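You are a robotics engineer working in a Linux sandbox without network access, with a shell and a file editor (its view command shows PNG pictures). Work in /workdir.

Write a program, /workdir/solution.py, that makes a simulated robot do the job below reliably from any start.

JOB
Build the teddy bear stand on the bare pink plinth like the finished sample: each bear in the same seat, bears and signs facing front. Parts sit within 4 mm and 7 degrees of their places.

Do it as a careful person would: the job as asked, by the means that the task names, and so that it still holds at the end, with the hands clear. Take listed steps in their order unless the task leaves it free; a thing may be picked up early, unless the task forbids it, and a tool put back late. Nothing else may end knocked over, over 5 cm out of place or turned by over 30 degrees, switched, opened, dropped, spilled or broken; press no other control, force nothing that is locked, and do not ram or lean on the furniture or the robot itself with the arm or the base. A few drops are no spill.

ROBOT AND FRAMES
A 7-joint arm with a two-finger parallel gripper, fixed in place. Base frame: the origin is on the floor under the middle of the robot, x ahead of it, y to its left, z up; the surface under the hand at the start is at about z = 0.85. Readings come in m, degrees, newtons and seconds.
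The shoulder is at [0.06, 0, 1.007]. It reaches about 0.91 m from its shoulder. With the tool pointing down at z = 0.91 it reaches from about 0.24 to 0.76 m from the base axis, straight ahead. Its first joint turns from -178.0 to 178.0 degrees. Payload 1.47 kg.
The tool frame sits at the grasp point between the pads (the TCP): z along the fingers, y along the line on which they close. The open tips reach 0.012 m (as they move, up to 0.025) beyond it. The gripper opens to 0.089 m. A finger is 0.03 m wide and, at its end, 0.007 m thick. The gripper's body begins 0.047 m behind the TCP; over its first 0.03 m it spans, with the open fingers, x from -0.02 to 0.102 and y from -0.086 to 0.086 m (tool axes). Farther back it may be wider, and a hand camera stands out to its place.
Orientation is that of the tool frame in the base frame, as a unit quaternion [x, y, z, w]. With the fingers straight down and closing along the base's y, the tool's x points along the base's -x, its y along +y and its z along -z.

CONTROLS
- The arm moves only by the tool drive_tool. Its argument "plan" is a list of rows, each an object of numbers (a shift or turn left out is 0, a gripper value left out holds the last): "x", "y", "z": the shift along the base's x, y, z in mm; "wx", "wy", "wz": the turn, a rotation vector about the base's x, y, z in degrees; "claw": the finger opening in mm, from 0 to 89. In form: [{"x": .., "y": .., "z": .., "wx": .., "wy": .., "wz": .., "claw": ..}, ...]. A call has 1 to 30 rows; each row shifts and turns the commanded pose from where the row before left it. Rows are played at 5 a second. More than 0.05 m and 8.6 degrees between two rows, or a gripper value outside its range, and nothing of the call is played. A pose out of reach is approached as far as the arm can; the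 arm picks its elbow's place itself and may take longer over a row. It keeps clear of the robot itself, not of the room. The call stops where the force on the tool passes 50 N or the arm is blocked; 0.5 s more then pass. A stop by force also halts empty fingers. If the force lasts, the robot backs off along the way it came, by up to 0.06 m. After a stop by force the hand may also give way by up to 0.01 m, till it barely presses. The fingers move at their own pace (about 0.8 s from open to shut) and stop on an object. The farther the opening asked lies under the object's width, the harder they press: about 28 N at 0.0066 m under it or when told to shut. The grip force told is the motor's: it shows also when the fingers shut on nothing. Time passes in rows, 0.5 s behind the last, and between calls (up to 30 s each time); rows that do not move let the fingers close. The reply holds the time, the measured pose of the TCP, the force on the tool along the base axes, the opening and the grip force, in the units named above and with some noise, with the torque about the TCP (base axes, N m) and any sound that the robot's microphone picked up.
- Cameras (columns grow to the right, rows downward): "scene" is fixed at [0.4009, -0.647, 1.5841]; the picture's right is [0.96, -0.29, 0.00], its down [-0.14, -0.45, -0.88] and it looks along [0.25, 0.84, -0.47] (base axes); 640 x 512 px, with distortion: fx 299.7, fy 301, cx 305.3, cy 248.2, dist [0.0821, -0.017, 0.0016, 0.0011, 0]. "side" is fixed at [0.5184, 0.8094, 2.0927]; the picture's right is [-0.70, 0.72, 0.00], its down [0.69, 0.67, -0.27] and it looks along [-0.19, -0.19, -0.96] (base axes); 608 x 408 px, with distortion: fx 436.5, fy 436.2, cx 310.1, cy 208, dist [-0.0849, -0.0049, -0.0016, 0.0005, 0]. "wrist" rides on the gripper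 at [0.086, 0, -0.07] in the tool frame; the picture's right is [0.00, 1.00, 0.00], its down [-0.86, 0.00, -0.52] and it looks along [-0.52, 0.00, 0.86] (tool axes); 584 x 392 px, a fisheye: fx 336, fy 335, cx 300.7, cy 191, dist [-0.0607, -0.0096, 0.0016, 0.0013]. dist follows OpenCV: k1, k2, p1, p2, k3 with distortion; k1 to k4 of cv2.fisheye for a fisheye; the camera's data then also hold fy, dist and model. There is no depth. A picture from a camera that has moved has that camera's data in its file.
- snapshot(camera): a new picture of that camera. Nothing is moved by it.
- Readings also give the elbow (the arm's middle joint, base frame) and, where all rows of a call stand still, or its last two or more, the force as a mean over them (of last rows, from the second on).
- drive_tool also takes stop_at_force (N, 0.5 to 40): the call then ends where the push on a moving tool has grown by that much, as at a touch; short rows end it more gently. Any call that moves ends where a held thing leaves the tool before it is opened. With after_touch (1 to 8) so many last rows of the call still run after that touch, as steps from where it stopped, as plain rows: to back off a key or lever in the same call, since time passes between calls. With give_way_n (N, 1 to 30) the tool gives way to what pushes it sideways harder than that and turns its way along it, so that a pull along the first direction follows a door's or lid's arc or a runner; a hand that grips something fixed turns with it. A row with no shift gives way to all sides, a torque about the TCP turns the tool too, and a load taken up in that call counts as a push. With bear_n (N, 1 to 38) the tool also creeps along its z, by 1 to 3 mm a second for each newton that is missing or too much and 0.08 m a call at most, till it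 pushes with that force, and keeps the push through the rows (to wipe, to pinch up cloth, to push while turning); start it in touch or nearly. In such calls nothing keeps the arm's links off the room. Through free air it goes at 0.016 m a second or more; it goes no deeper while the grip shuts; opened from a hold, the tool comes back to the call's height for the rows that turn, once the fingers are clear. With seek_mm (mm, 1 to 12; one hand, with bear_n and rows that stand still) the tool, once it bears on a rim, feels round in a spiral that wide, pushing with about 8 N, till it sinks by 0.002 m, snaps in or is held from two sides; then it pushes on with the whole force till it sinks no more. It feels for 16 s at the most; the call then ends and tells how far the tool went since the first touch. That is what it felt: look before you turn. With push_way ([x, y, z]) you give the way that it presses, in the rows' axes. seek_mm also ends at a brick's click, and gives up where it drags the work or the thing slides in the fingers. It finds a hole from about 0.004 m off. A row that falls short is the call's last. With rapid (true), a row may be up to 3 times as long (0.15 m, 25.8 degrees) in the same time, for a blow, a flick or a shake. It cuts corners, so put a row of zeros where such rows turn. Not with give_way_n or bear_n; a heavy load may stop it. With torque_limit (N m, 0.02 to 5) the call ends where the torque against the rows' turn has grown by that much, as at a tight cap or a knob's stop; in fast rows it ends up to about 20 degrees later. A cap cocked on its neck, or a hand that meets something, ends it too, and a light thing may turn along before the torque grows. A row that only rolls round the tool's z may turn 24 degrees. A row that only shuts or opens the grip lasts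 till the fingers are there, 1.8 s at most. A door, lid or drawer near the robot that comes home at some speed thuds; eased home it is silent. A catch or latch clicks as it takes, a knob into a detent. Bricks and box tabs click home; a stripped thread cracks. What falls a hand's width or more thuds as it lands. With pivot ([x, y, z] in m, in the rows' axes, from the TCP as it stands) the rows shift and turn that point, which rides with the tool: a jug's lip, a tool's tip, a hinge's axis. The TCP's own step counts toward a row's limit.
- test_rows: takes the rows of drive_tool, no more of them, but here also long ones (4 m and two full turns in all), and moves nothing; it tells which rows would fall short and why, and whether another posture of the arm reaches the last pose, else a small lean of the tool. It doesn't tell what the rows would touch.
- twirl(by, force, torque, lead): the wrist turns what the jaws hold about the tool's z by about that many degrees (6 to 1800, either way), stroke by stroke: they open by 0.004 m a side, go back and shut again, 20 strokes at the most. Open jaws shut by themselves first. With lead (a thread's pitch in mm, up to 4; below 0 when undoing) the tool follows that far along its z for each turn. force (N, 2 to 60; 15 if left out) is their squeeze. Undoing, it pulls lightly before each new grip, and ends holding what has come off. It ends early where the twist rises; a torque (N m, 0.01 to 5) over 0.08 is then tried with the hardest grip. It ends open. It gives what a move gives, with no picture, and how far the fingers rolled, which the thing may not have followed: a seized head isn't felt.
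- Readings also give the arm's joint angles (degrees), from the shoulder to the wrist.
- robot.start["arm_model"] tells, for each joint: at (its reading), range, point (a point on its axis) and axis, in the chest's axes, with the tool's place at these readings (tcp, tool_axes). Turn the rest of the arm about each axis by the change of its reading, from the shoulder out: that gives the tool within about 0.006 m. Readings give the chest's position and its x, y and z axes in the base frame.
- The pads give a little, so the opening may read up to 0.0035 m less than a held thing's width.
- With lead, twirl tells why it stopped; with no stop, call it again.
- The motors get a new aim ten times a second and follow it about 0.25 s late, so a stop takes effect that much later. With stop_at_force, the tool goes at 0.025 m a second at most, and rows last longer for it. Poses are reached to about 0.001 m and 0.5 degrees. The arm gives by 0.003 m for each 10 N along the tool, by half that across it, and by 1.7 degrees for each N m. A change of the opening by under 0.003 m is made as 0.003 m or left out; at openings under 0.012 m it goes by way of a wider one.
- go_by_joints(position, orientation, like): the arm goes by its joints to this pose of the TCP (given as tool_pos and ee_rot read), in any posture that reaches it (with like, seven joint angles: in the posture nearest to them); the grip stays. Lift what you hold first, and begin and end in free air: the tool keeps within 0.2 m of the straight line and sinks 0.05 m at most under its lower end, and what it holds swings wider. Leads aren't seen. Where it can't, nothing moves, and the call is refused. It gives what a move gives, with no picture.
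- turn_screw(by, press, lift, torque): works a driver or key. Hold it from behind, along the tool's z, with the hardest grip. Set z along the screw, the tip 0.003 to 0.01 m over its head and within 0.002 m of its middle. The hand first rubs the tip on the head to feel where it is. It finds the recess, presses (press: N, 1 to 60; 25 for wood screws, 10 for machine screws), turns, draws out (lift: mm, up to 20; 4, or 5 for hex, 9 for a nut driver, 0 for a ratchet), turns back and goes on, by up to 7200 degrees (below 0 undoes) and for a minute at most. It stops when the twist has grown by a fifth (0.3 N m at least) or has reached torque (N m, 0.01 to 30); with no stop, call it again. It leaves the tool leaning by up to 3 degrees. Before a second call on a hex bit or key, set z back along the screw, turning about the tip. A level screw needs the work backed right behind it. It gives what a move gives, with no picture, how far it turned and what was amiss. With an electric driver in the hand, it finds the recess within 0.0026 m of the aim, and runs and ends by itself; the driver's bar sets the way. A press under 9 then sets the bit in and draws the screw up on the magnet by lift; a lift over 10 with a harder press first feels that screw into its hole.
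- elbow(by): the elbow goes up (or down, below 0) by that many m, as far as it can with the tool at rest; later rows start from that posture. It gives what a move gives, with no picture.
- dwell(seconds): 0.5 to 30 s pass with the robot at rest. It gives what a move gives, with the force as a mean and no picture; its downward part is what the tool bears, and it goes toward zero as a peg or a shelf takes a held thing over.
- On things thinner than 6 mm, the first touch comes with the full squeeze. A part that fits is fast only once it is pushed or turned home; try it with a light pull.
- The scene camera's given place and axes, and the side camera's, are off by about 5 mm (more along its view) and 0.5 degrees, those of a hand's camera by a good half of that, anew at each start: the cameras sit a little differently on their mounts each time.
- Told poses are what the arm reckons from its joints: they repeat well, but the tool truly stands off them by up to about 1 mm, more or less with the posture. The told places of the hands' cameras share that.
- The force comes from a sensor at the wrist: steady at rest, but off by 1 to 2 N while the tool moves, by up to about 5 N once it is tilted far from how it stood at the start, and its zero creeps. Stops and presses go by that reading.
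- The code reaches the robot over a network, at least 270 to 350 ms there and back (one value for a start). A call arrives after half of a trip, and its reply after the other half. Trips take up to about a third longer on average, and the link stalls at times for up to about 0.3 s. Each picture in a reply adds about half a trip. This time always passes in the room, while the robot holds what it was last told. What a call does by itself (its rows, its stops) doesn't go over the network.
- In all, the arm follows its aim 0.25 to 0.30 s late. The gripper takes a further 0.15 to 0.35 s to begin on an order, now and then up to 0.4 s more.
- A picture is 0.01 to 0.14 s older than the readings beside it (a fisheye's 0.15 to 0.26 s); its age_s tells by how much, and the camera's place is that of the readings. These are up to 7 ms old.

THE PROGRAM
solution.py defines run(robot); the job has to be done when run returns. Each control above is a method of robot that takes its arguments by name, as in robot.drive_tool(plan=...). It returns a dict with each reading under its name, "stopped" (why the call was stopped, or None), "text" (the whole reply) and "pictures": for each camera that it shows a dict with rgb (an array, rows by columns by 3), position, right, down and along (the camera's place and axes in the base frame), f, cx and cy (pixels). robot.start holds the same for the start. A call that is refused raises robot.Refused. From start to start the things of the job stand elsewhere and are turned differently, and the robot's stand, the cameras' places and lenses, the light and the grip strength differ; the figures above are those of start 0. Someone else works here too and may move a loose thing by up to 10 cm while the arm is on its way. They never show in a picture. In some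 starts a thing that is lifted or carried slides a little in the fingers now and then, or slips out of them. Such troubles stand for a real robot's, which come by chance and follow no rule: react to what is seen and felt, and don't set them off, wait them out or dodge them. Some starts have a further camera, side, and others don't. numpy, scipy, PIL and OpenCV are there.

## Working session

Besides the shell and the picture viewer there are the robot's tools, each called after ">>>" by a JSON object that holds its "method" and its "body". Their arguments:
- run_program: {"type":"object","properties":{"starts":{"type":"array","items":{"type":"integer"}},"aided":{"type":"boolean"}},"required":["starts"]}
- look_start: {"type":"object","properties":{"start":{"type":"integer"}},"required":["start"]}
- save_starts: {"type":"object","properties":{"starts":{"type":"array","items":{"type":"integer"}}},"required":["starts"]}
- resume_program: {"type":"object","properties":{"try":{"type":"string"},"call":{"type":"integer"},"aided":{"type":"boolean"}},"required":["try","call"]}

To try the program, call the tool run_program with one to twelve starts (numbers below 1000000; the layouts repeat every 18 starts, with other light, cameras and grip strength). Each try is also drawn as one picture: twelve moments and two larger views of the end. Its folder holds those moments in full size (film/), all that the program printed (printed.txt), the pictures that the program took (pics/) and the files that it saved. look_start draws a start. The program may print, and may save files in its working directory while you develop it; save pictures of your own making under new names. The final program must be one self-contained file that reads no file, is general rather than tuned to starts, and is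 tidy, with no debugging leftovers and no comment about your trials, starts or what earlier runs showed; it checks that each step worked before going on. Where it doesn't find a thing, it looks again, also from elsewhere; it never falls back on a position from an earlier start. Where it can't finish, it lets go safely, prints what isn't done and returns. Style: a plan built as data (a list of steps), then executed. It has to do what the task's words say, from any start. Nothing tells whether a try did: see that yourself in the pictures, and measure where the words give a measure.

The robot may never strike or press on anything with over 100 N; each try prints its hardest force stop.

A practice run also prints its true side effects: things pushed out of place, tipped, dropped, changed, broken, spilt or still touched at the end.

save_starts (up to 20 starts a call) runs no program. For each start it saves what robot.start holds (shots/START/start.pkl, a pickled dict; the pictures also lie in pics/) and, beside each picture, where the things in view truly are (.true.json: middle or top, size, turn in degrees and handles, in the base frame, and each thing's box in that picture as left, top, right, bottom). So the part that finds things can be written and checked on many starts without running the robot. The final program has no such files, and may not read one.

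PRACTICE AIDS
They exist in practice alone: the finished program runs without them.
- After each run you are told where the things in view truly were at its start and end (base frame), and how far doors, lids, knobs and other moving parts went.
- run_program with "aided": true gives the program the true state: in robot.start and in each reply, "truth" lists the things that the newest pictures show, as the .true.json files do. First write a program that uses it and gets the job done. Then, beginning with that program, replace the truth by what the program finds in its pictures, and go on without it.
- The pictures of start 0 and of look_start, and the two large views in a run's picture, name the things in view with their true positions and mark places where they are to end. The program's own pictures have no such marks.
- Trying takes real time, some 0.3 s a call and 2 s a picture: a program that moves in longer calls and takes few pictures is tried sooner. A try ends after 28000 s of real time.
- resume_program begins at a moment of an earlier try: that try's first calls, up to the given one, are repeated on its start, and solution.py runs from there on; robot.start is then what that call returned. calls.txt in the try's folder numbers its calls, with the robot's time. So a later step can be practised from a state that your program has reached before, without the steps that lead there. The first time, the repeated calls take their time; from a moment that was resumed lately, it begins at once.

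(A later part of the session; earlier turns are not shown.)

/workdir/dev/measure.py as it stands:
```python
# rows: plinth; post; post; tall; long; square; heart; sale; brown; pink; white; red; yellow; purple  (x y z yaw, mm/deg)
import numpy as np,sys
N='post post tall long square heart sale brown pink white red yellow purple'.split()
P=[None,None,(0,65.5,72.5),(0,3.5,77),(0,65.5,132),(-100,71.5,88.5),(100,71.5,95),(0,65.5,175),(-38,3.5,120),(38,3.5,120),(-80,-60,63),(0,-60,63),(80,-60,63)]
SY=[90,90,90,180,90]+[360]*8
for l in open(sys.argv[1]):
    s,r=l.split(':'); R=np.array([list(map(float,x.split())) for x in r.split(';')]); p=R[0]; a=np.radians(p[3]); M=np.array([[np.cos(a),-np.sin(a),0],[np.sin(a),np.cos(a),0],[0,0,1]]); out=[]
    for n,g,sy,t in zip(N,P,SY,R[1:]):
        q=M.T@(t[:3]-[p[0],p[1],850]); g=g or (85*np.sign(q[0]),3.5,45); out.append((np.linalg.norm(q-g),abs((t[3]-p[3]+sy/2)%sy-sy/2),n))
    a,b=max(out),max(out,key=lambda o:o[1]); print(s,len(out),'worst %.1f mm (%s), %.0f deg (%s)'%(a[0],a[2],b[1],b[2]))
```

>>> {"method": "run_program", "body": {"starts": [124,125,126,127,128,129,130,131,132,133,134,135]}}

```text
start 124: the program ran to its end; ended at 806 s after 445 calls; force stops 0; side effects: none; picture: runs/043_start124/film.png
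truly, at the start (base frame, m): bear stand plinth middle [0.457, 0.386, 0.863], turned -47.0 degrees; short post middle [0.237, 0.744, 0.887], turned -180.0 degrees; short post middle [0.273, 0.361, 0.887], turned 164.0 degrees; tall post middle [0.284, 0.58, 0.92], turned -58.0 degrees; long step middle [0.165, 0.55, 0.856], turned -47.0 degrees; square step middle [0.737, 0.092, 0.856], turned -166.0 degrees; heart sign middle [0.36, 0.572, 0.936], turned -58.0 degrees; sale sign middle [0.309, 0.653, 0.943], turned -58.0 degrees; pocket bear middle [0.672, 0.017, 0.887], turned -23.0 degrees; pocket bear middle [0.693, 0.218, 0.887], turned -62.0 degrees; pocket bear middle [0.523, 0.155, 0.887], turned -29.0 degrees; pocket bear middle [0.814, 0.173, 0.887], turned -76.0 degrees; pocket bear middle [0.61, 0.092, 0.887], turned -41.0 degrees; pocket bear middle [0.589, 0.24, 0.887], turned -107.0 degrees
truly, at the end (base frame, m): bear stand plinth middle [0.457, 0.386, 0.863], turned -47.0 degrees; short post middle [0.402, 0.451, 0.895], turned 133.0 degrees; short post middle [0.518, 0.326, 0.895], turned 132.0 degrees; tall post middle [0.505, 0.431, 0.922], turned -47.0 degrees; long step middle [0.46, 0.388, 0.927], turned -47.0 degrees; square step middle [0.505, 0.431, 0.982], turned -137.0 degrees; heart sign middle [0.441, 0.508, 0.938], turned -47.0 degrees; sale sign middle [0.578, 0.361, 0.945], turned -47.0 degrees; pocket bear middle [0.504, 0.431, 1.025], turned -46.0 degrees; pocket bear middle [0.432, 0.416, 0.97], turned -47.0 degrees; pocket bear middle [0.485, 0.361, 0.97], turned -47.0 degrees; pocket bear middle [0.358, 0.403, 0.913], turned -47.0 degrees; pocket bear middle [0.413, 0.345, 0.913], turned -47.0 degrees; pocket bear middle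 [0.467, 0.286, 0.913], turned -47.0 degrees; little teddy bear middle [0.68, 0.424, 0.907]; post holder middle [0.308, 0.595, 0.862], turned -58.0 degrees
The stand is built.

start 125: the program ran to its end; ended at 616 s after 372 calls; force stops 0; side effects: none; picture: runs/043_start125/film.png
truly, at the start (base frame, m): bear stand plinth middle [0.284, 0.44, 0.863], turned -45.0 degrees; short post middle [0.213, 0.729, 0.887], turned 140.0 degrees; short post middle [0.319, 0.671, 0.887], turned 65.0 degrees; tall post middle [0.092, 0.65, 0.92], turned -42.0 degrees; long step middle [0.032, 0.605, 0.856], turned -46.0 degrees; square step middle [0.654, 0.025, 0.856], turned 32.0 degrees; heart sign middle [0.168, 0.662, 0.936], turned -42.0 degrees; sale sign middle [0.097, 0.727, 0.943], turned -42.0 degrees; pocket bear middle [0.543, 0.119, 0.887], turned -34.0 degrees; pocket bear middle [0.532, 0.247, 0.887], turned -3.0 degrees; pocket bear middle [0.38, 0.214, 0.887], turned -50.0 degrees; pocket bear middle [0.633, 0.142, 0.887], turned -46.0 degrees; pocket bear middle [0.468, 0.168, 0.887], turned -76.0 degrees; pocket bear middle [0.439, 0.313, 0.887], turned -56.0 degrees; little teddy bear middle [0.671, 0.378, 0.907]; little teddy bear middle [0.539, 0.495, 0.907]
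truly, at the end (base frame, m): bear stand plinth middle [0.284, 0.44, 0.863], turned -45.0 degrees; short post middle [0.346, 0.383, 0.895], turned 134.0 degrees; short post middle [0.227, 0.504, 0.895], turned 44.0 degrees; tall post middle [0.33, 0.487, 0.922], turned -45.0 degrees; long step middle [0.286, 0.443, 0.927], turned -45.0 degrees; square step middle [0.33, 0.487, 0.982], turned 45.0 degrees; heart sign middle [0.265, 0.562, 0.938], turned -45.0 degrees; sale sign middle [0.405, 0.42, 0.945], turned -45.0 degrees; pocket bear middle [0.33, 0.486, 1.025], turned -45.0 degrees; pocket bear middle [0.259, 0.47, 0.97], turned -45.0 degrees; pocket bear middle [0.312, 0.415, 0.97], turned -45.0 degrees; pocket bear middle [0.185, 0.455, 0.913], turned -44.0 degrees; pocket bear middle [0.241, 0.398, 0.913], turned -45.0 degrees; pocket bear middle [0.297, 0.341, 0.913], turned -45.0 degrees; post holder middle [0.111, 0.671, 0.862], turned -42.0 degrees; little teddy bear middle [0.539, 0.495, 0.907]
The stand is built.

start 126: the program ran to its end; ended at 654 s after 381 calls; force stops 0; side effects: none; picture: runs/043_start126/film.png
truly, at the start (base frame, m): bear stand plinth middle [0.286, 0.435, 0.863], turned -49.0 degrees; short post middle [0.338, 0.719, 0.887], turned 58.0 degrees; short post middle [0.355, 0.565, 0.887], turned 158.0 degrees; tall post middle [0.092, 0.643, 0.92], turned -45.0 degrees; long step middle [0.028, 0.578, 0.856], turned -49.0 degrees; square step middle [0.674, 0.068, 0.856], turned 59.0 degrees; heart sign middle [0.169, 0.651, 0.936], turned -45.0 degrees; sale sign middle [0.101, 0.719, 0.943], turned -45.0 degrees; pocket bear middle [0.538, 0.075, 0.887], turned -31.0 degrees; pocket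 bear middle [0.572, 0.277, 0.887], turned -25.0 degrees; pocket bear middle [0.367, 0.237, 0.887], turned -29.0 degrees; pocket bear middle [0.627, 0.182, 0.887], turned -53.0 degrees; pocket bear middle [0.454, 0.196, 0.887], turned -79.0 degrees; pocket bear middle [0.507, 0.349, 0.887], turned -26.0 degrees; post holder middle [0.112, 0.662, 0.862], turned -45.0 degrees
truly, at the end (base frame, m): bear stand plinth middle [0.286, 0.435, 0.863], turned -49.0 degrees; short post middle [0.233, 0.502, 0.895], turned 41.0 degrees; short post middle [0.345, 0.374, 0.895], turned 131.0 degrees; tall post middle [0.335, 0.478, 0.922], turned -49.0 degrees; long step middle [0.289, 0.438, 0.927], turned -49.0 degrees; square step middle [0.335, 0.479, 0.982], turned 131.0 degrees; heart sign middle [0.274, 0.558, 0.938], turned -49.0 degrees; sale sign middle [0.406, 0.407, 0.945], turned -49.0 degrees; pocket bear middle [0.335, 0.478, 1.025], turned -49.0 degrees; pocket bear middle [0.263, 0.466, 0.97], turned -48.0 degrees; pocket bear middle [0.313, 0.408, 0.97], turned -49.0 degrees; pocket bear middle [0.188, 0.456, 0.913], turned -49.0 degrees; pocket bear middle [0.24, 0.396, 0.913], turned -49.0 degrees; pocket bear middle [0.293, 0.335, 0.913], turned -49.0 degrees; post holder middle [0.112, 0.662, 0.862], turned -45.0 degrees; little teddy bear middle [0.539, 0.495, 0.907]
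pink bear: the pink bear is not as it was
The stand is built.

start 127: the program ran to its end; ended at 660 s after 374 calls; force stops 0; side effects: none; picture: runs/043_start127/film.png
truly, at the start (base frame, m): bear stand plinth middle [0.303, 0.415, 0.863], turned -46.0 degrees; short post middle [0.342, 0.652, 0.887], turned -3.0 degrees; short post middle [0.369, 0.562, 0.887], turned -151.0 degrees; tall post middle [0.106, 0.654, 0.92], turned -45.0 degrees; long step middle [0.017, 0.593, 0.856], turned -26.0 degrees; square step middle [0.667, 0.256, 0.856], turned -6.0 degrees; heart sign middle [0.182, 0.663, 0.936], turned -45.0 degrees; sale sign middle [0.114, 0.73, 0.943], turned -45.0 degrees; pocket bear middle [0.62, 0.112, 0.887], turned -51.0 degrees; pocket bear middle [0.558, 0.366, 0.887], turned -136.0 degrees; pocket bear middle [0.425, 0.247, 0.887], turned 93.0 degrees; pocket bear middle [0.564, 0.201, 0.887], turned -117.0 degrees; pocket bear middle [0.495, 0.128, 0.887], turned -156.0 degrees; pocket bear middle [0.479, 0.315, 0.887], turned -49.0 degrees; little teddy bear middle [0.539, 0.495, 0.907]
truly, at the end (base frame, m): bear stand plinth middle [0.303, 0.415, 0.863], turned -46.0 degrees; short post middle [0.246, 0.479, 0.895], turned -46.0 degrees; short post middle [0.365, 0.357, 0.895], turned -136.0 degrees; tall post middle [0.35, 0.461, 0.922], turned -45.0 degrees; long step middle [0.305, 0.418, 0.927], turned -46.0 degrees; square step middle [0.35, 0.461, 0.982], turned -46.0 degrees; heart sign middle [0.285, 0.537, 0.938], turned -46.0 degrees; sale sign middle [0.424, 0.393, 0.945], turned -46.0 degrees; pocket bear middle [0.35, 0.461, 1.025], turned -46.0 degrees; pocket bear middle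 [0.279, 0.444, 0.97], turned -45.0 degrees; pocket bear middle [0.332, 0.39, 0.97], turned -45.0 degrees; pocket bear middle [0.204, 0.431, 0.913], turned -46.0 degrees; pocket bear middle [0.259, 0.373, 0.913], turned -46.0 degrees; pocket bear middle [0.315, 0.317, 0.913], turned -47.0 degrees; post holder middle [0.126, 0.674, 0.862], turned -45.0 degrees; little teddy bear middle [0.539, 0.495, 0.907]
The stand is built.

start 128: the program ran to its end; ended at 699 s after 404 calls; force stops 0; side effects: none; picture: runs/043_start128/film.png
truly, at the start (base frame, m): bear stand plinth middle [0.482, 0.166, 0.863], turned -92.0 degrees; short post middle [0.654, 0.171, 0.887], turned 0.0 degrees; short post middle [0.474, 0.559, 0.887], turned -108.0 degrees; tall post middle [0.475, 0.425, 0.92], turned -93.0 degrees; long step middle [0.398, 0.441, 0.856], turned -92.0 degrees; square step middle [0.428, -0.365, 0.856], turned -55.0 degrees; heart sign middle [0.532, 0.374, 0.936], turned -93.0 degrees; sale sign middle [0.537, 0.47, 0.943], turned -93.0 degrees; pocket bear middle [0.373, -0.271, 0.887], turned -85.0 degrees; pocket bear middle [0.566, -0.161, 0.887], turned -83.0 degrees; pocket bear middle [0.398, -0.028, 0.887], turned -63.0 degrees; pocket bear middle [0.527, -0.247, 0.887], turned -78.0 degrees; pocket bear middle [0.484, -0.15, 0.887], turned -88.0 degrees; pocket bear middle [0.552, -0.067, 0.887], turned 80.0 degrees; little teddy bear middle [0.681, 0.019, 0.907]; little teddy bear middle [0.692, -0.157, 0.907]
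truly, at the end (base frame, m): bear stand plinth middle [0.482, 0.166, 0.863], turned -92.0 degrees; short post middle [0.488, 0.252, 0.895], turned -2.0 degrees; short post middle [0.483, 0.082, 0.895], turned -92.0 degrees; tall post middle [0.548, 0.165, 0.922], turned -92.0 degrees; long step middle [0.486, 0.167, 0.927], turned -92.0 degrees; square step middle [0.548, 0.165, 0.982], turned -2.0 degrees; heart sign middle [0.557, 0.264, 0.938], turned -92.0 degrees; sale sign middle [0.551, 0.065, 0.945], turned -92.0 degrees; pocket bear middle [0.547, 0.164, 1.025], turned -92.0 degrees; pocket bear middle [0.486, 0.204, 0.97], turned -92.0 degrees; pocket bear middle [0.483, 0.128, 0.97], turned -92.0 degrees; pocket bear middle [0.425, 0.248, 0.913], turned -92.0 degrees; pocket bear middle [0.422, 0.168, 0.913], turned -92.0 degrees; pocket bear middle [0.419, 0.088, 0.913], turned -92.0 degrees; post holder middle [0.503, 0.424, 0.862], turned -93.0 degrees; little teddy bear middle [0.681, 0.019, 0.907]
square step: the square step is not as it was
The stand is built.

start 129: the program ran to its end; ended at 718 s after 408 calls; force stops 0; side effects: none; picture: runs/043_start129/film.png
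truly, at the start (base frame, m): bear stand plinth middle [0.385, 0.401, 0.863], turned -45.0 degrees; short post middle [0.343, 0.689, 0.887], turned 169.0 degrees; short post middle [0.098, 0.524, 0.887], turned -35.0 degrees; tall post middle [0.215, 0.608, 0.92], turned -52.0 degrees; long step middle [0.154, 0.55, 0.856], turned -44.0 degrees; square step middle [0.744, 0.013, 0.856], turned -134.0 degrees; heart sign middle [0.292, 0.607, 0.936], turned -52.0 degrees; sale sign middle [0.232, 0.682, 0.943], turned -52.0 degrees; pocket bear middle [0.633, 0.074, 0.887], turned -28.0 degrees; pocket bear middle [0.651, 0.216, 0.887], turned -41.0 degrees; pocket bear middle [0.488, 0.199, 0.887], turned -26.0 degrees; pocket bear middle [0.768, 0.14, 0.887], turned -80.0 degrees; pocket bear middle [0.554, 0.128, 0.887], turned -55.0 degrees; pocket bear middle [0.608, 0.321, 0.887], turned -42.0 degrees
truly, at the end (base frame, m): bear stand plinth middle [0.385, 0.401, 0.863], turned -45.0 degrees; short post middle [0.448, 0.344, 0.895], turned 45.0 degrees; short post middle [0.328, 0.465, 0.895], turned -45.0 degrees; tall post middle [0.432, 0.448, 0.922], turned -45.0 degrees; long step middle [0.388, 0.404, 0.927], turned -45.0 degrees; square step middle [0.432, 0.448, 0.982], turned -45.0 degrees; heart sign middle [0.365, 0.523, 0.938], turned -45.0 degrees; sale sign middle [0.507, 0.381, 0.945], turned -45.0 degrees; pocket bear middle [0.431, 0.448, 1.025], turned -44.0 degrees; pocket bear middle [0.361, 0.431, 0.97], turned -45.0 degrees; pocket bear middle [0.415, 0.377, 0.97], turned -44.0 degrees; pocket bear middle [0.287, 0.415, 0.913], turned -44.0 degrees; pocket bear middle [0.343, 0.359, 0.913], turned -44.0 degrees; pocket bear middle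 [0.4, 0.303, 0.913], turned -45.0 degrees; post holder middle [0.237, 0.625, 0.862], turned -52.0 degrees; little teddy bear middle [0.645, 0.46, 0.907]
left post: the left post is not where it was
pink bear: the pink bear is not as it was
The stand is built.

start 130: the program ran to its end; ended at 687 s after 412 calls; force stops 0; side effects: none; picture: runs/043_start130/film.png
truly, at the start (base frame, m): bear stand plinth middle [0.313, 0.385, 0.863], turned -41.0 degrees; short post middle [0.23, 0.636, 0.887], turned 51.0 degrees; short post middle [0.125, 0.382, 0.887], turned 55.0 degrees; tall post middle [0.113, 0.566, 0.92], turned -50.0 degrees; long step middle [0.032, 0.531, 0.856], turned -50.0 degrees; square step middle [0.742, -0.042, 0.856], turned -153.0 degrees; heart sign middle [0.19, 0.568, 0.936], turned -50.0 degrees; sale sign middle [0.128, 0.641, 0.943], turned -50.0 degrees; pocket bear middle [0.573, 0.019, 0.887], turned -31.0 degrees; pocket bear middle [0.568, 0.2, 0.887], turned -14.0 degrees; pocket bear middle [0.407, 0.166, 0.887], turned -27.0 degrees; pocket bear middle [0.677, 0.179, 0.887], turned -39.0 degrees; pocket bear middle [0.539, 0.102, 0.887], turned 42.0 degrees; pocket bear middle [0.508, 0.319, 0.887], turned -45.0 degrees; post holder middle [0.134, 0.584, 0.862], turned -50.0 degrees
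truly, at the end (base frame, m): bear stand plinth middle [0.313, 0.385, 0.863], turned -41.0 degrees; short post middle [0.38, 0.332, 0.895], turned 49.0 degrees; short post middle [0.251, 0.444, 0.895], turned 49.0 degrees; tall post middle [0.357, 0.435, 0.922], turned -41.0 degrees; long step middle [0.315, 0.388, 0.927], turned -41.0 degrees; square step middle [0.357, 0.435, 0.982], turned -41.0 degrees; heart sign middle [0.285, 0.505, 0.938], turned -41.0 degrees; sale sign middle [0.436, 0.373, 0.945], turned -41.0 degrees; pocket bear middle [0.356, 0.434, 1.025], turned -43.0 degrees; pocket bear middle [0.286, 0.412, 0.97], turned -40.0 degrees; pocket bear middle [0.343, 0.362, 0.97], turned -41.0 degrees; pocket bear middle [0.213, 0.391, 0.913], turned -41.0 degrees; pocket bear middle [0.274, 0.34, 0.913], turned -42.0 degrees; pocket bear middle [0.333, 0.287, 0.913], turned -41.0 degrees; post holder middle [0.134, 0.584, 0.862], turned -50.0 degrees; little teddy bear middle [0.539, 0.424, 0.907]
square step: stopped in row 5: the held thing left the tool; the commanded pose is now the measured one
The stand is built.

start 131: the program ran to its end; ended at 654 s after 392 calls; force stops 0; side effects: none; picture: runs/043_start131/film.png
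truly, at the start (base frame, m): bear stand plinth middle [0.277, 0.427, 0.863], turned -50.0 degrees; short post middle [0.031, 0.786, 0.887], turned 35.0 degrees; short post middle [0.287, 0.647, 0.887], turned -157.0 degrees; tall post middle [0.124, 0.653, 0.92], turned -45.0 degrees; long step middle [0.038, 0.599, 0.856], turned 146.0 degrees; square step middle [0.626, 0.025, 0.856], turned -108.0 degrees; heart sign middle [0.201, 0.661, 0.936], turned -45.0 degrees; sale sign middle [0.133, 0.729, 0.943], turned -45.0 degrees; pocket bear middle [0.535, 0.071, 0.887], turned -34.0 degrees; pocket bear middle [0.532, 0.256, 0.887], turned -47.0 degrees; pocket bear middle [0.398, 0.231, 0.887], turned -26.0 degrees; pocket bear middle [0.605, 0.206, 0.887], turned 142.0 degrees; pocket bear middle [0.454, 0.17, 0.887], turned -41.0 degrees; pocket bear middle [0.506, 0.357, 0.887], turned -65.0 degrees; post holder middle [0.144, 0.673, 0.862], turned -45.0 degrees
truly, at the end (base frame, m): bear stand plinth middle [0.277, 0.427, 0.863], turned -50.0 degrees; short post middle [0.226, 0.495, 0.895], turned 39.0 degrees; short post middle [0.334, 0.364, 0.895], turned 130.0 degrees; tall post middle [0.328, 0.469, 0.922], turned -50.0 degrees; long step middle [0.28, 0.43, 0.927], turned 130.0 degrees; square step middle [0.328, 0.469, 0.982], turned -51.0 degrees; heart sign middle [0.269, 0.55, 0.938], turned -50.0 degrees; sale sign middle [0.396, 0.396, 0.945], turned -50.0 degrees; pocket bear middle [0.327, 0.469, 1.025], turned -51.0 degrees; pocket bear middle [0.256, 0.459, 0.97], turned -51.0 degrees; pocket bear middle [0.304, 0.4, 0.97], turned -50.0 degrees; pocket bear middle [0.18, 0.45, 0.913], turned -50.0 degrees; pocket bear middle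 [0.231, 0.389, 0.913], turned -50.0 degrees; pocket bear middle [0.281, 0.328, 0.913], turned -51.0 degrees; post holder middle [0.144, 0.673, 0.862], turned -45.0 degrees; little teddy bear middle [0.539, 0.495, 0.907]
The stand is built.

start 132: the program ran to its end; ended at 673 s after 372 calls; force stops 0; side effects: none; picture: runs/043_start132/film.png
truly, at the start (base frame, m): bear stand plinth middle [0.426, 0.361, 0.863], turned -52.0 degrees; short post middle [0.147, 0.474, 0.887], turned 40.0 degrees; short post middle [0.434, 0.582, 0.887], turned -35.0 degrees; tall post middle [0.25, 0.557, 0.92], turned -42.0 degrees; long step middle [0.189, 0.515, 0.856], turned -44.0 degrees; square step middle [0.728, -0.034, 0.856], turned -154.0 degrees; heart sign middle [0.326, 0.57, 0.936], turned -42.0 degrees; sale sign middle [0.255, 0.634, 0.943], turned -42.0 degrees; pocket bear middle [0.697, 0.064, 0.887], turned 144.0 degrees; pocket bear middle [0.67, 0.172, 0.887], turned -13.0 degrees; pocket bear middle [0.534, 0.154, 0.887], turned -28.0 degrees; pocket bear middle [0.78, 0.135, 0.887], turned -81.0 degrees; pocket bear middle [0.608, 0.103, 0.887], turned -68.0 degrees; pocket bear middle [0.583, 0.234, 0.887], turned -48.0 degrees
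truly, at the end (base frame, m): bear stand plinth middle [0.426, 0.361, 0.863], turned -52.0 degrees; short post middle [0.378, 0.43, 0.895], turned 38.0 degrees; short post middle [0.482, 0.296, 0.895], turned -52.0 degrees; tall post middle [0.478, 0.401, 0.922], turned -52.0 degrees; long step middle [0.429, 0.363, 0.927], turned -52.0 degrees; square step middle [0.478, 0.401, 0.982], turned -142.0 degrees; heart sign middle [0.421, 0.484, 0.938], turned -52.0 degrees; sale sign middle [0.544, 0.326, 0.945], turned -52.0 degrees; pocket bear middle [0.478, 0.4, 1.025], turned -54.0 degrees; pocket bear middle [0.406, 0.391, 0.97], turned -53.0 degrees; pocket bear middle [0.452, 0.332, 0.97], turned -53.0 degrees; pocket bear middle [0.33, 0.388, 0.913], turned -54.0 degrees; pocket bear middle [0.379, 0.324, 0.913], turned -53.0 degrees; pocket bear middle [0.428, 0.26, 0.913], turned -53.0 degrees; post holder middle [0.269, 0.578, 0.862], turned -42.0 degrees; little teddy bear middle [0.68, 0.424, 0.907]
The stand is built.

start 133: the program ran to its end; ended at 729 s after 425 calls; force stops 0; side effects: none; picture: runs/043_start133/film.png
truly, at the start (base frame, m): bear stand plinth middle [0.384, 0.334, 0.863], turned -137.0 degrees; short post middle [0.24, 0.374, 0.887], turned 49.0 degrees; short post middle [0.341, 0.522, 0.887], turned 106.0 degrees; tall post middle [0.203, 0.586, 0.92], turned -49.0 degrees; long step middle [0.137, 0.488, 0.856], turned -50.0 degrees; square step middle [0.811, 0.171, 0.856], turned 28.0 degrees; heart sign middle [0.28, 0.589, 0.936], turned -49.0 degrees; sale sign middle [0.217, 0.661, 0.943], turned -49.0 degrees; pocket bear middle [0.675, -0.027, 0.887], turned -36.0 degrees;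 pocket bear middle [0.673, 0.172, 0.887], turned -88.0 degrees; pocket bear middle [0.483, 0.173, 0.887], turned -85.0 degrees; pocket bear middle [0.75, 0.045, 0.887], turned -62.0 degrees; pocket bear middle [0.625, 0.082, 0.887], turned -44.0 degrees; pocket bear middle [0.566, 0.228, 0.887], turned -78.0 degrees; little teddy bear middle [0.645, 0.389, 0.907]
truly, at the end (base frame, m): bear stand plinth middle [0.384, 0.334, 0.863], turned -137.0 degrees; short post middle [0.323, 0.274, 0.895], turned 43.0 degrees; short post middle [0.449, 0.39, 0.895], turned 43.0 degrees; tall post middle [0.428, 0.285, 0.922], turned -137.0 degrees; long step middle [0.386, 0.332, 0.927], turned -137.0 degrees; square step middle [0.428, 0.285, 0.982], turned 133.0 degrees; heart sign middle [0.505, 0.35, 0.938], turned -137.0 degrees; sale sign middle [0.359, 0.214, 0.945], turned -137.0 degrees; pocket bear middle [0.427, 0.286, 1.025], turned -137.0 degrees; pocket bear middle [0.413, 0.357, 0.97], turned -137.0 degrees; pocket bear middle [0.359, 0.306, 0.97], turned -137.0 degrees; pocket bear middle [0.401, 0.433, 0.913], turned -137.0 degrees; pocket bear middle [0.342, 0.379, 0.913], turned -137.0 degrees; pocket bear middle [0.284, 0.324, 0.913], turned -138.0 degrees; post holder middle [0.225, 0.604, 0.862], turned -49.0 degrees; little teddy bear middle [0.645, 0.389, 0.907]
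The stand is built.

start 134: the program ran to its end; ended at 649 s after 398 calls; force stops 0; side effects: none; picture: runs/043_start134/film.png
truly, at the start (base frame, m): bear stand plinth middle [0.412, 0.345, 0.863], turned -43.0 degrees; short post middle [0.389, 0.579, 0.887], turned -50.0 degrees; short post middle [0.385, 0.64, 0.887], turned -112.0 degrees; tall post middle [0.229, 0.516, 0.92], turned -40.0 degrees; long step middle [0.151, 0.456, 0.856], turned -49.0 degrees; square step middle [0.762, -0.143, 0.856], turned 19.0 degrees; heart sign middle [0.304, 0.531, 0.936], turned -40.0 degrees; sale sign middle [0.231, 0.593, 0.943], turned -40.0 degrees; pocket bear middle [0.669, -0.037, 0.887], turned -10.0 degrees; pocket bear middle [0.663, 0.15, 0.887], turned -18.0 degrees; pocket bear middle [0.519, 0.147, 0.887], turned -25.0 degrees; pocket bear middle [0.786, 0.107, 0.887], turned -27.0 degrees; pocket bear middle [0.618, 0.047, 0.887], turned -78.0 degrees; pocket bear middle [0.602, 0.222, 0.887], turned -49.0 degrees
truly, at the end (base frame, m): bear stand plinth middle [0.412, 0.345, 0.863], turned -43.0 degrees; short post middle [0.353, 0.406, 0.895], turned -43.0 degrees; short post middle [0.477, 0.29, 0.895], turned -133.0 degrees; tall post middle [0.457, 0.393, 0.922], turned -43.0 degrees; long step middle [0.414, 0.348, 0.927], turned -43.0 degrees; square step middle [0.457, 0.394, 0.982], turned 47.0 degrees; heart sign middle [0.388, 0.466, 0.938], turned -43.0 degrees; sale sign middle [0.534, 0.33, 0.945], turned -43.0 degrees; pocket bear middle [0.456, 0.393, 1.025], turned -44.0 degrees; pocket bear middle [0.387, 0.373, 0.97], turned -43.0 degrees; pocket bear middle [0.442, 0.322, 0.97],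 turned -42.0 degrees; pocket bear middle [0.313, 0.356, 0.913], turned -43.0 degrees; pocket bear middle [0.371, 0.302, 0.913], turned -43.0 degrees; pocket bear middle [0.429, 0.247, 0.913], turned -42.0 degrees; post holder middle [0.247, 0.537, 0.862], turned -40.0 degrees; little teddy bear middle [0.645, 0.389, 0.907]
The stand is built.

start 135: the program ran to its end; ended at 699 s after 408 calls; force stops 0; side effects: none; picture: runs/043_start135/film.png
truly, at the start (base frame, m): bear stand plinth middle [0.379, 0.33, 0.863], turned -45.0 degrees; short post middle [0.398, 0.633, 0.887], turned -163.0 degrees; short post middle [0.432, 0.475, 0.887], turned -49.0 degrees; tall post middle [0.213, 0.569, 0.92], turned -44.0 degrees; long step middle [0.149, 0.507, 0.856], turned -35.0 degrees; square step middle [0.741, -0.113, 0.856], turned -85.0 degrees; heart sign middle [0.289, 0.578, 0.936], turned -44.0 degrees; sale sign middle [0.221, 0.645, 0.943], turned -44.0 degrees; pocket bear middle [0.665, 0.01, 0.887], turned -35.0 degrees; pocket bear middle [0.664, 0.166, 0.887], turned -42.0 degrees; pocket bear middle [0.533, 0.145, 0.887], turned -44.0 degrees; pocket bear middle [0.716, 0.08, 0.887], turned -76.0 degrees; pocket bear middle [0.577, 0.053, 0.887], turned -51.0 degrees; pocket bear middle [0.627, 0.254, 0.887], turned 41.0 degrees
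truly, at the end (base frame, m): bear stand plinth middle [0.379, 0.33, 0.863], turned -45.0 degrees; short post middle [0.442, 0.272, 0.895], turned -135.0 degrees; short post middle [0.322, 0.393, 0.895], turned -45.0 degrees; tall post middle [0.426, 0.376, 0.922], turned -135.0 degrees; long step middle [0.381, 0.333, 0.927], turned -45.0 degrees; square step middle [0.426, 0.377, 0.982], turned -45.0 degrees; heart sign middle [0.359, 0.451, 0.938], turned -45.0 degrees; sale sign middle [0.501, 0.31, 0.945], turned -45.0 degrees; pocket bear middle [0.425, 0.376, 1.025], turned -45.0 degrees; pocket bear middle [0.354, 0.358, 0.97], turned -45.0 degrees; pocket bear middle [0.409, 0.306, 0.97], turned -46.0 degrees; pocket bear middle [0.28, 0.343, 0.913], turned -45.0 degrees; pocket bear middle [0.337, 0.287, 0.913], turned -45.0 degrees; pocket bear middle [0.394, 0.231, 0.913], turned -45.0 degrees; post holder middle [0.233, 0.589, 0.862], turned -44.0 degrees; little teddy bear middle [0.645, 0.389, 0.907]
yellow bear: the yellow bear is not as it was
tall post: the tall post is not as it was
The stand is built.
```

```bash
cd /workdir && cat > /tmp/r43.txt <<'E'
124:457 386 863 -47;402 451 895 133;518 326 895 132;505 431 922 -47;460 388 927 -47;505 431 982 -137;441 508 938 -47;578 361 945 -47;504 431 1025 -46;432 416 970 -47;485 361 970 -47;358 403 913 -47;413 345 913 -47;467 286 913 -47
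125:284 440 863 -45;346 383 895 134;227 504 895 44;330 487 922 -45;286 443 927 -45;330 487 982 45;265 562 938 -45;405 420 945 -45;330 486 1025 -45;259 470 970 -45;312 415 970 -45;185 455 913 -44;241 398 913 -45;297 341 913 -45
126:286 435 863 -49;233 502 895 41;345 374 895 131;335 478 922 -49;289 438 927 -49;335 479 982 131;274 558 938 -49;406 407 945 -49;335 478 1025 -49;263 466 970 -48;313 408 970 -49;188 456 913 -49;240 396 913 -49;293 335 913 -49
127:303 415 863 -46;246 479 895 -46;365 357 895 -136;350 461 922 -45;305 418 927 -46;350 461 982 -46;285 537 938 -46;424 393 945 -46;350 461 1025 -46;279 444 970 -45;332 390 970 -45;204 431 913 -46;259 373 913 -46;315 317 913 -47
128:482 166 863 -92;488 252 895 -2;483 82 895 -92;548 165 922 -92;486 167 927 -92;548 165 982 -2;557 264 938 -92;551 65 945 -92;547 164 1025 -92;486 204 970 -92;483 128 970 -92;425 248 913 -92;422 168 913 -92;419 88 913 -92
129:385 401 863 -45;448 344 895 45;328 465 895 -45;432 448 922 -45;388 404 927 -45;432 448 982 -45;365 523 938 -45;507 381 945 -45;431 448 1025 -44;361 431 970 -45;415 377 970 -44;287 415 913 -44;343 359 913 -44;400 303 913 -45
130:313 385 863 -41;380 332 895 49;251 444 895 49;357 435 922 -41;315 388 927 -41;357 435 982 -41;285 505 938 -41;436 373 945 -41;356 434 1025 -43;286 412 970 -40;343 362 970 -41;213 391 913 -41;274 340 913 -42;333 287 913 -41
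131:277 427 863 -50;226 495 895 39;334 364 895 130;328 469 922 -50;280 430 927 130;328 469 982 -51;269 550 938 -50;396 396 945 -50;327 469 1025 -51;256 459 970 -51;304 400 970 -50;180 450 913 -50;231 389 913 -50;281 328 913 -51
132:426 361 863 -52;378 430 895 38;482 296 895 -52;478 401 922 -52;429 363 927 -52;478 401 982 -142;421 484 938 -52;544 326 945 -52;478 400 1025 -54;406 391 970 -53;452 332 970 -53;330 388 913 -54;379 324 913 -53;428 260 913 -53
133:384 334 863 -137;323 274 895 43;449 390 895 43;428 285 922 -137;386 332 927 -137;428 285 982 133;505 350 938 -137;359 214 945 -137;427 286 1025 -137;413 357 970 -137;359 306 970 -137;401 433 913 -137;342 379 913 -137;284 324 913 -138
134:412 345 863 -43;353 406 895 -43;477 290 895 -133;457 393 922 -43;414 348 927 -43;457 394 982 47;388 466 938 -43;534 330 945 -43;456 393 1025 -44;387 373 970 -43;442 322 970 -42;313 356 913 -43;371 302 913 -43;429 247 913 -42
135:379 330 863 -45;442 272 895 -135;322 393 895 -45;426 376 922 -135;381 333 927 -45;426 377 982 -45;359 451 938 -45;501 310 945 -45;425 376 1025 -45;354 358 970 -45;409 306 970 -46;280 343 913 -45;337 287 913 -45;394 231 913 -45
E
python dev/measure.py /tmp/r43.txt
python - <<'E'
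import glob,cv2,numpy as np
ims=[]
for s in range(124,136):
    fs=sorted(glob.glob(f'/workdir/runs/043_start{s}/pics/*_wrist.png'),key=lambda f:int(f.split('/')[-1].split('_')[0]))
    im=cv2.imread(fs[-2]); ims.append(cv2.putText(cv2.resize(im[:300],None,fx=.85,fy=.85),str(s),(5,22),0,.7,(255,0,0),2))
cv2.imwrite('/tmp/m.png',np.vstack([np.hstack(ims[i:i+3]) for i in range(0,12,3)]))
E
```

```text
124 13 worst 1.7 mm (pink), 1 deg (post)
125 13 worst 1.6 mm (post), 1 deg (post)
126 13 worst 1.1 mm (square), 1 deg (pink)
127 13 worst 1.3 mm (purple), 1 deg (tall)
128 13 worst 1.8 mm (sale), 0 deg (post)
129 13 worst 1.6 mm (post), 1 deg (brown)
130 13 worst 1.3 mm (tall), 2 deg (brown)
131 13 worst 1.7 mm (purple), 1 deg (post)
132 13 worst 2.2 mm (pink), 2 deg (brown)
133 13 worst 1.7 mm (brown), 1 deg (purple)
134 13 worst 1.1 mm (square), 1 deg (brown)
135 13 worst 1.5 mm (pink), 1 deg (white)
```

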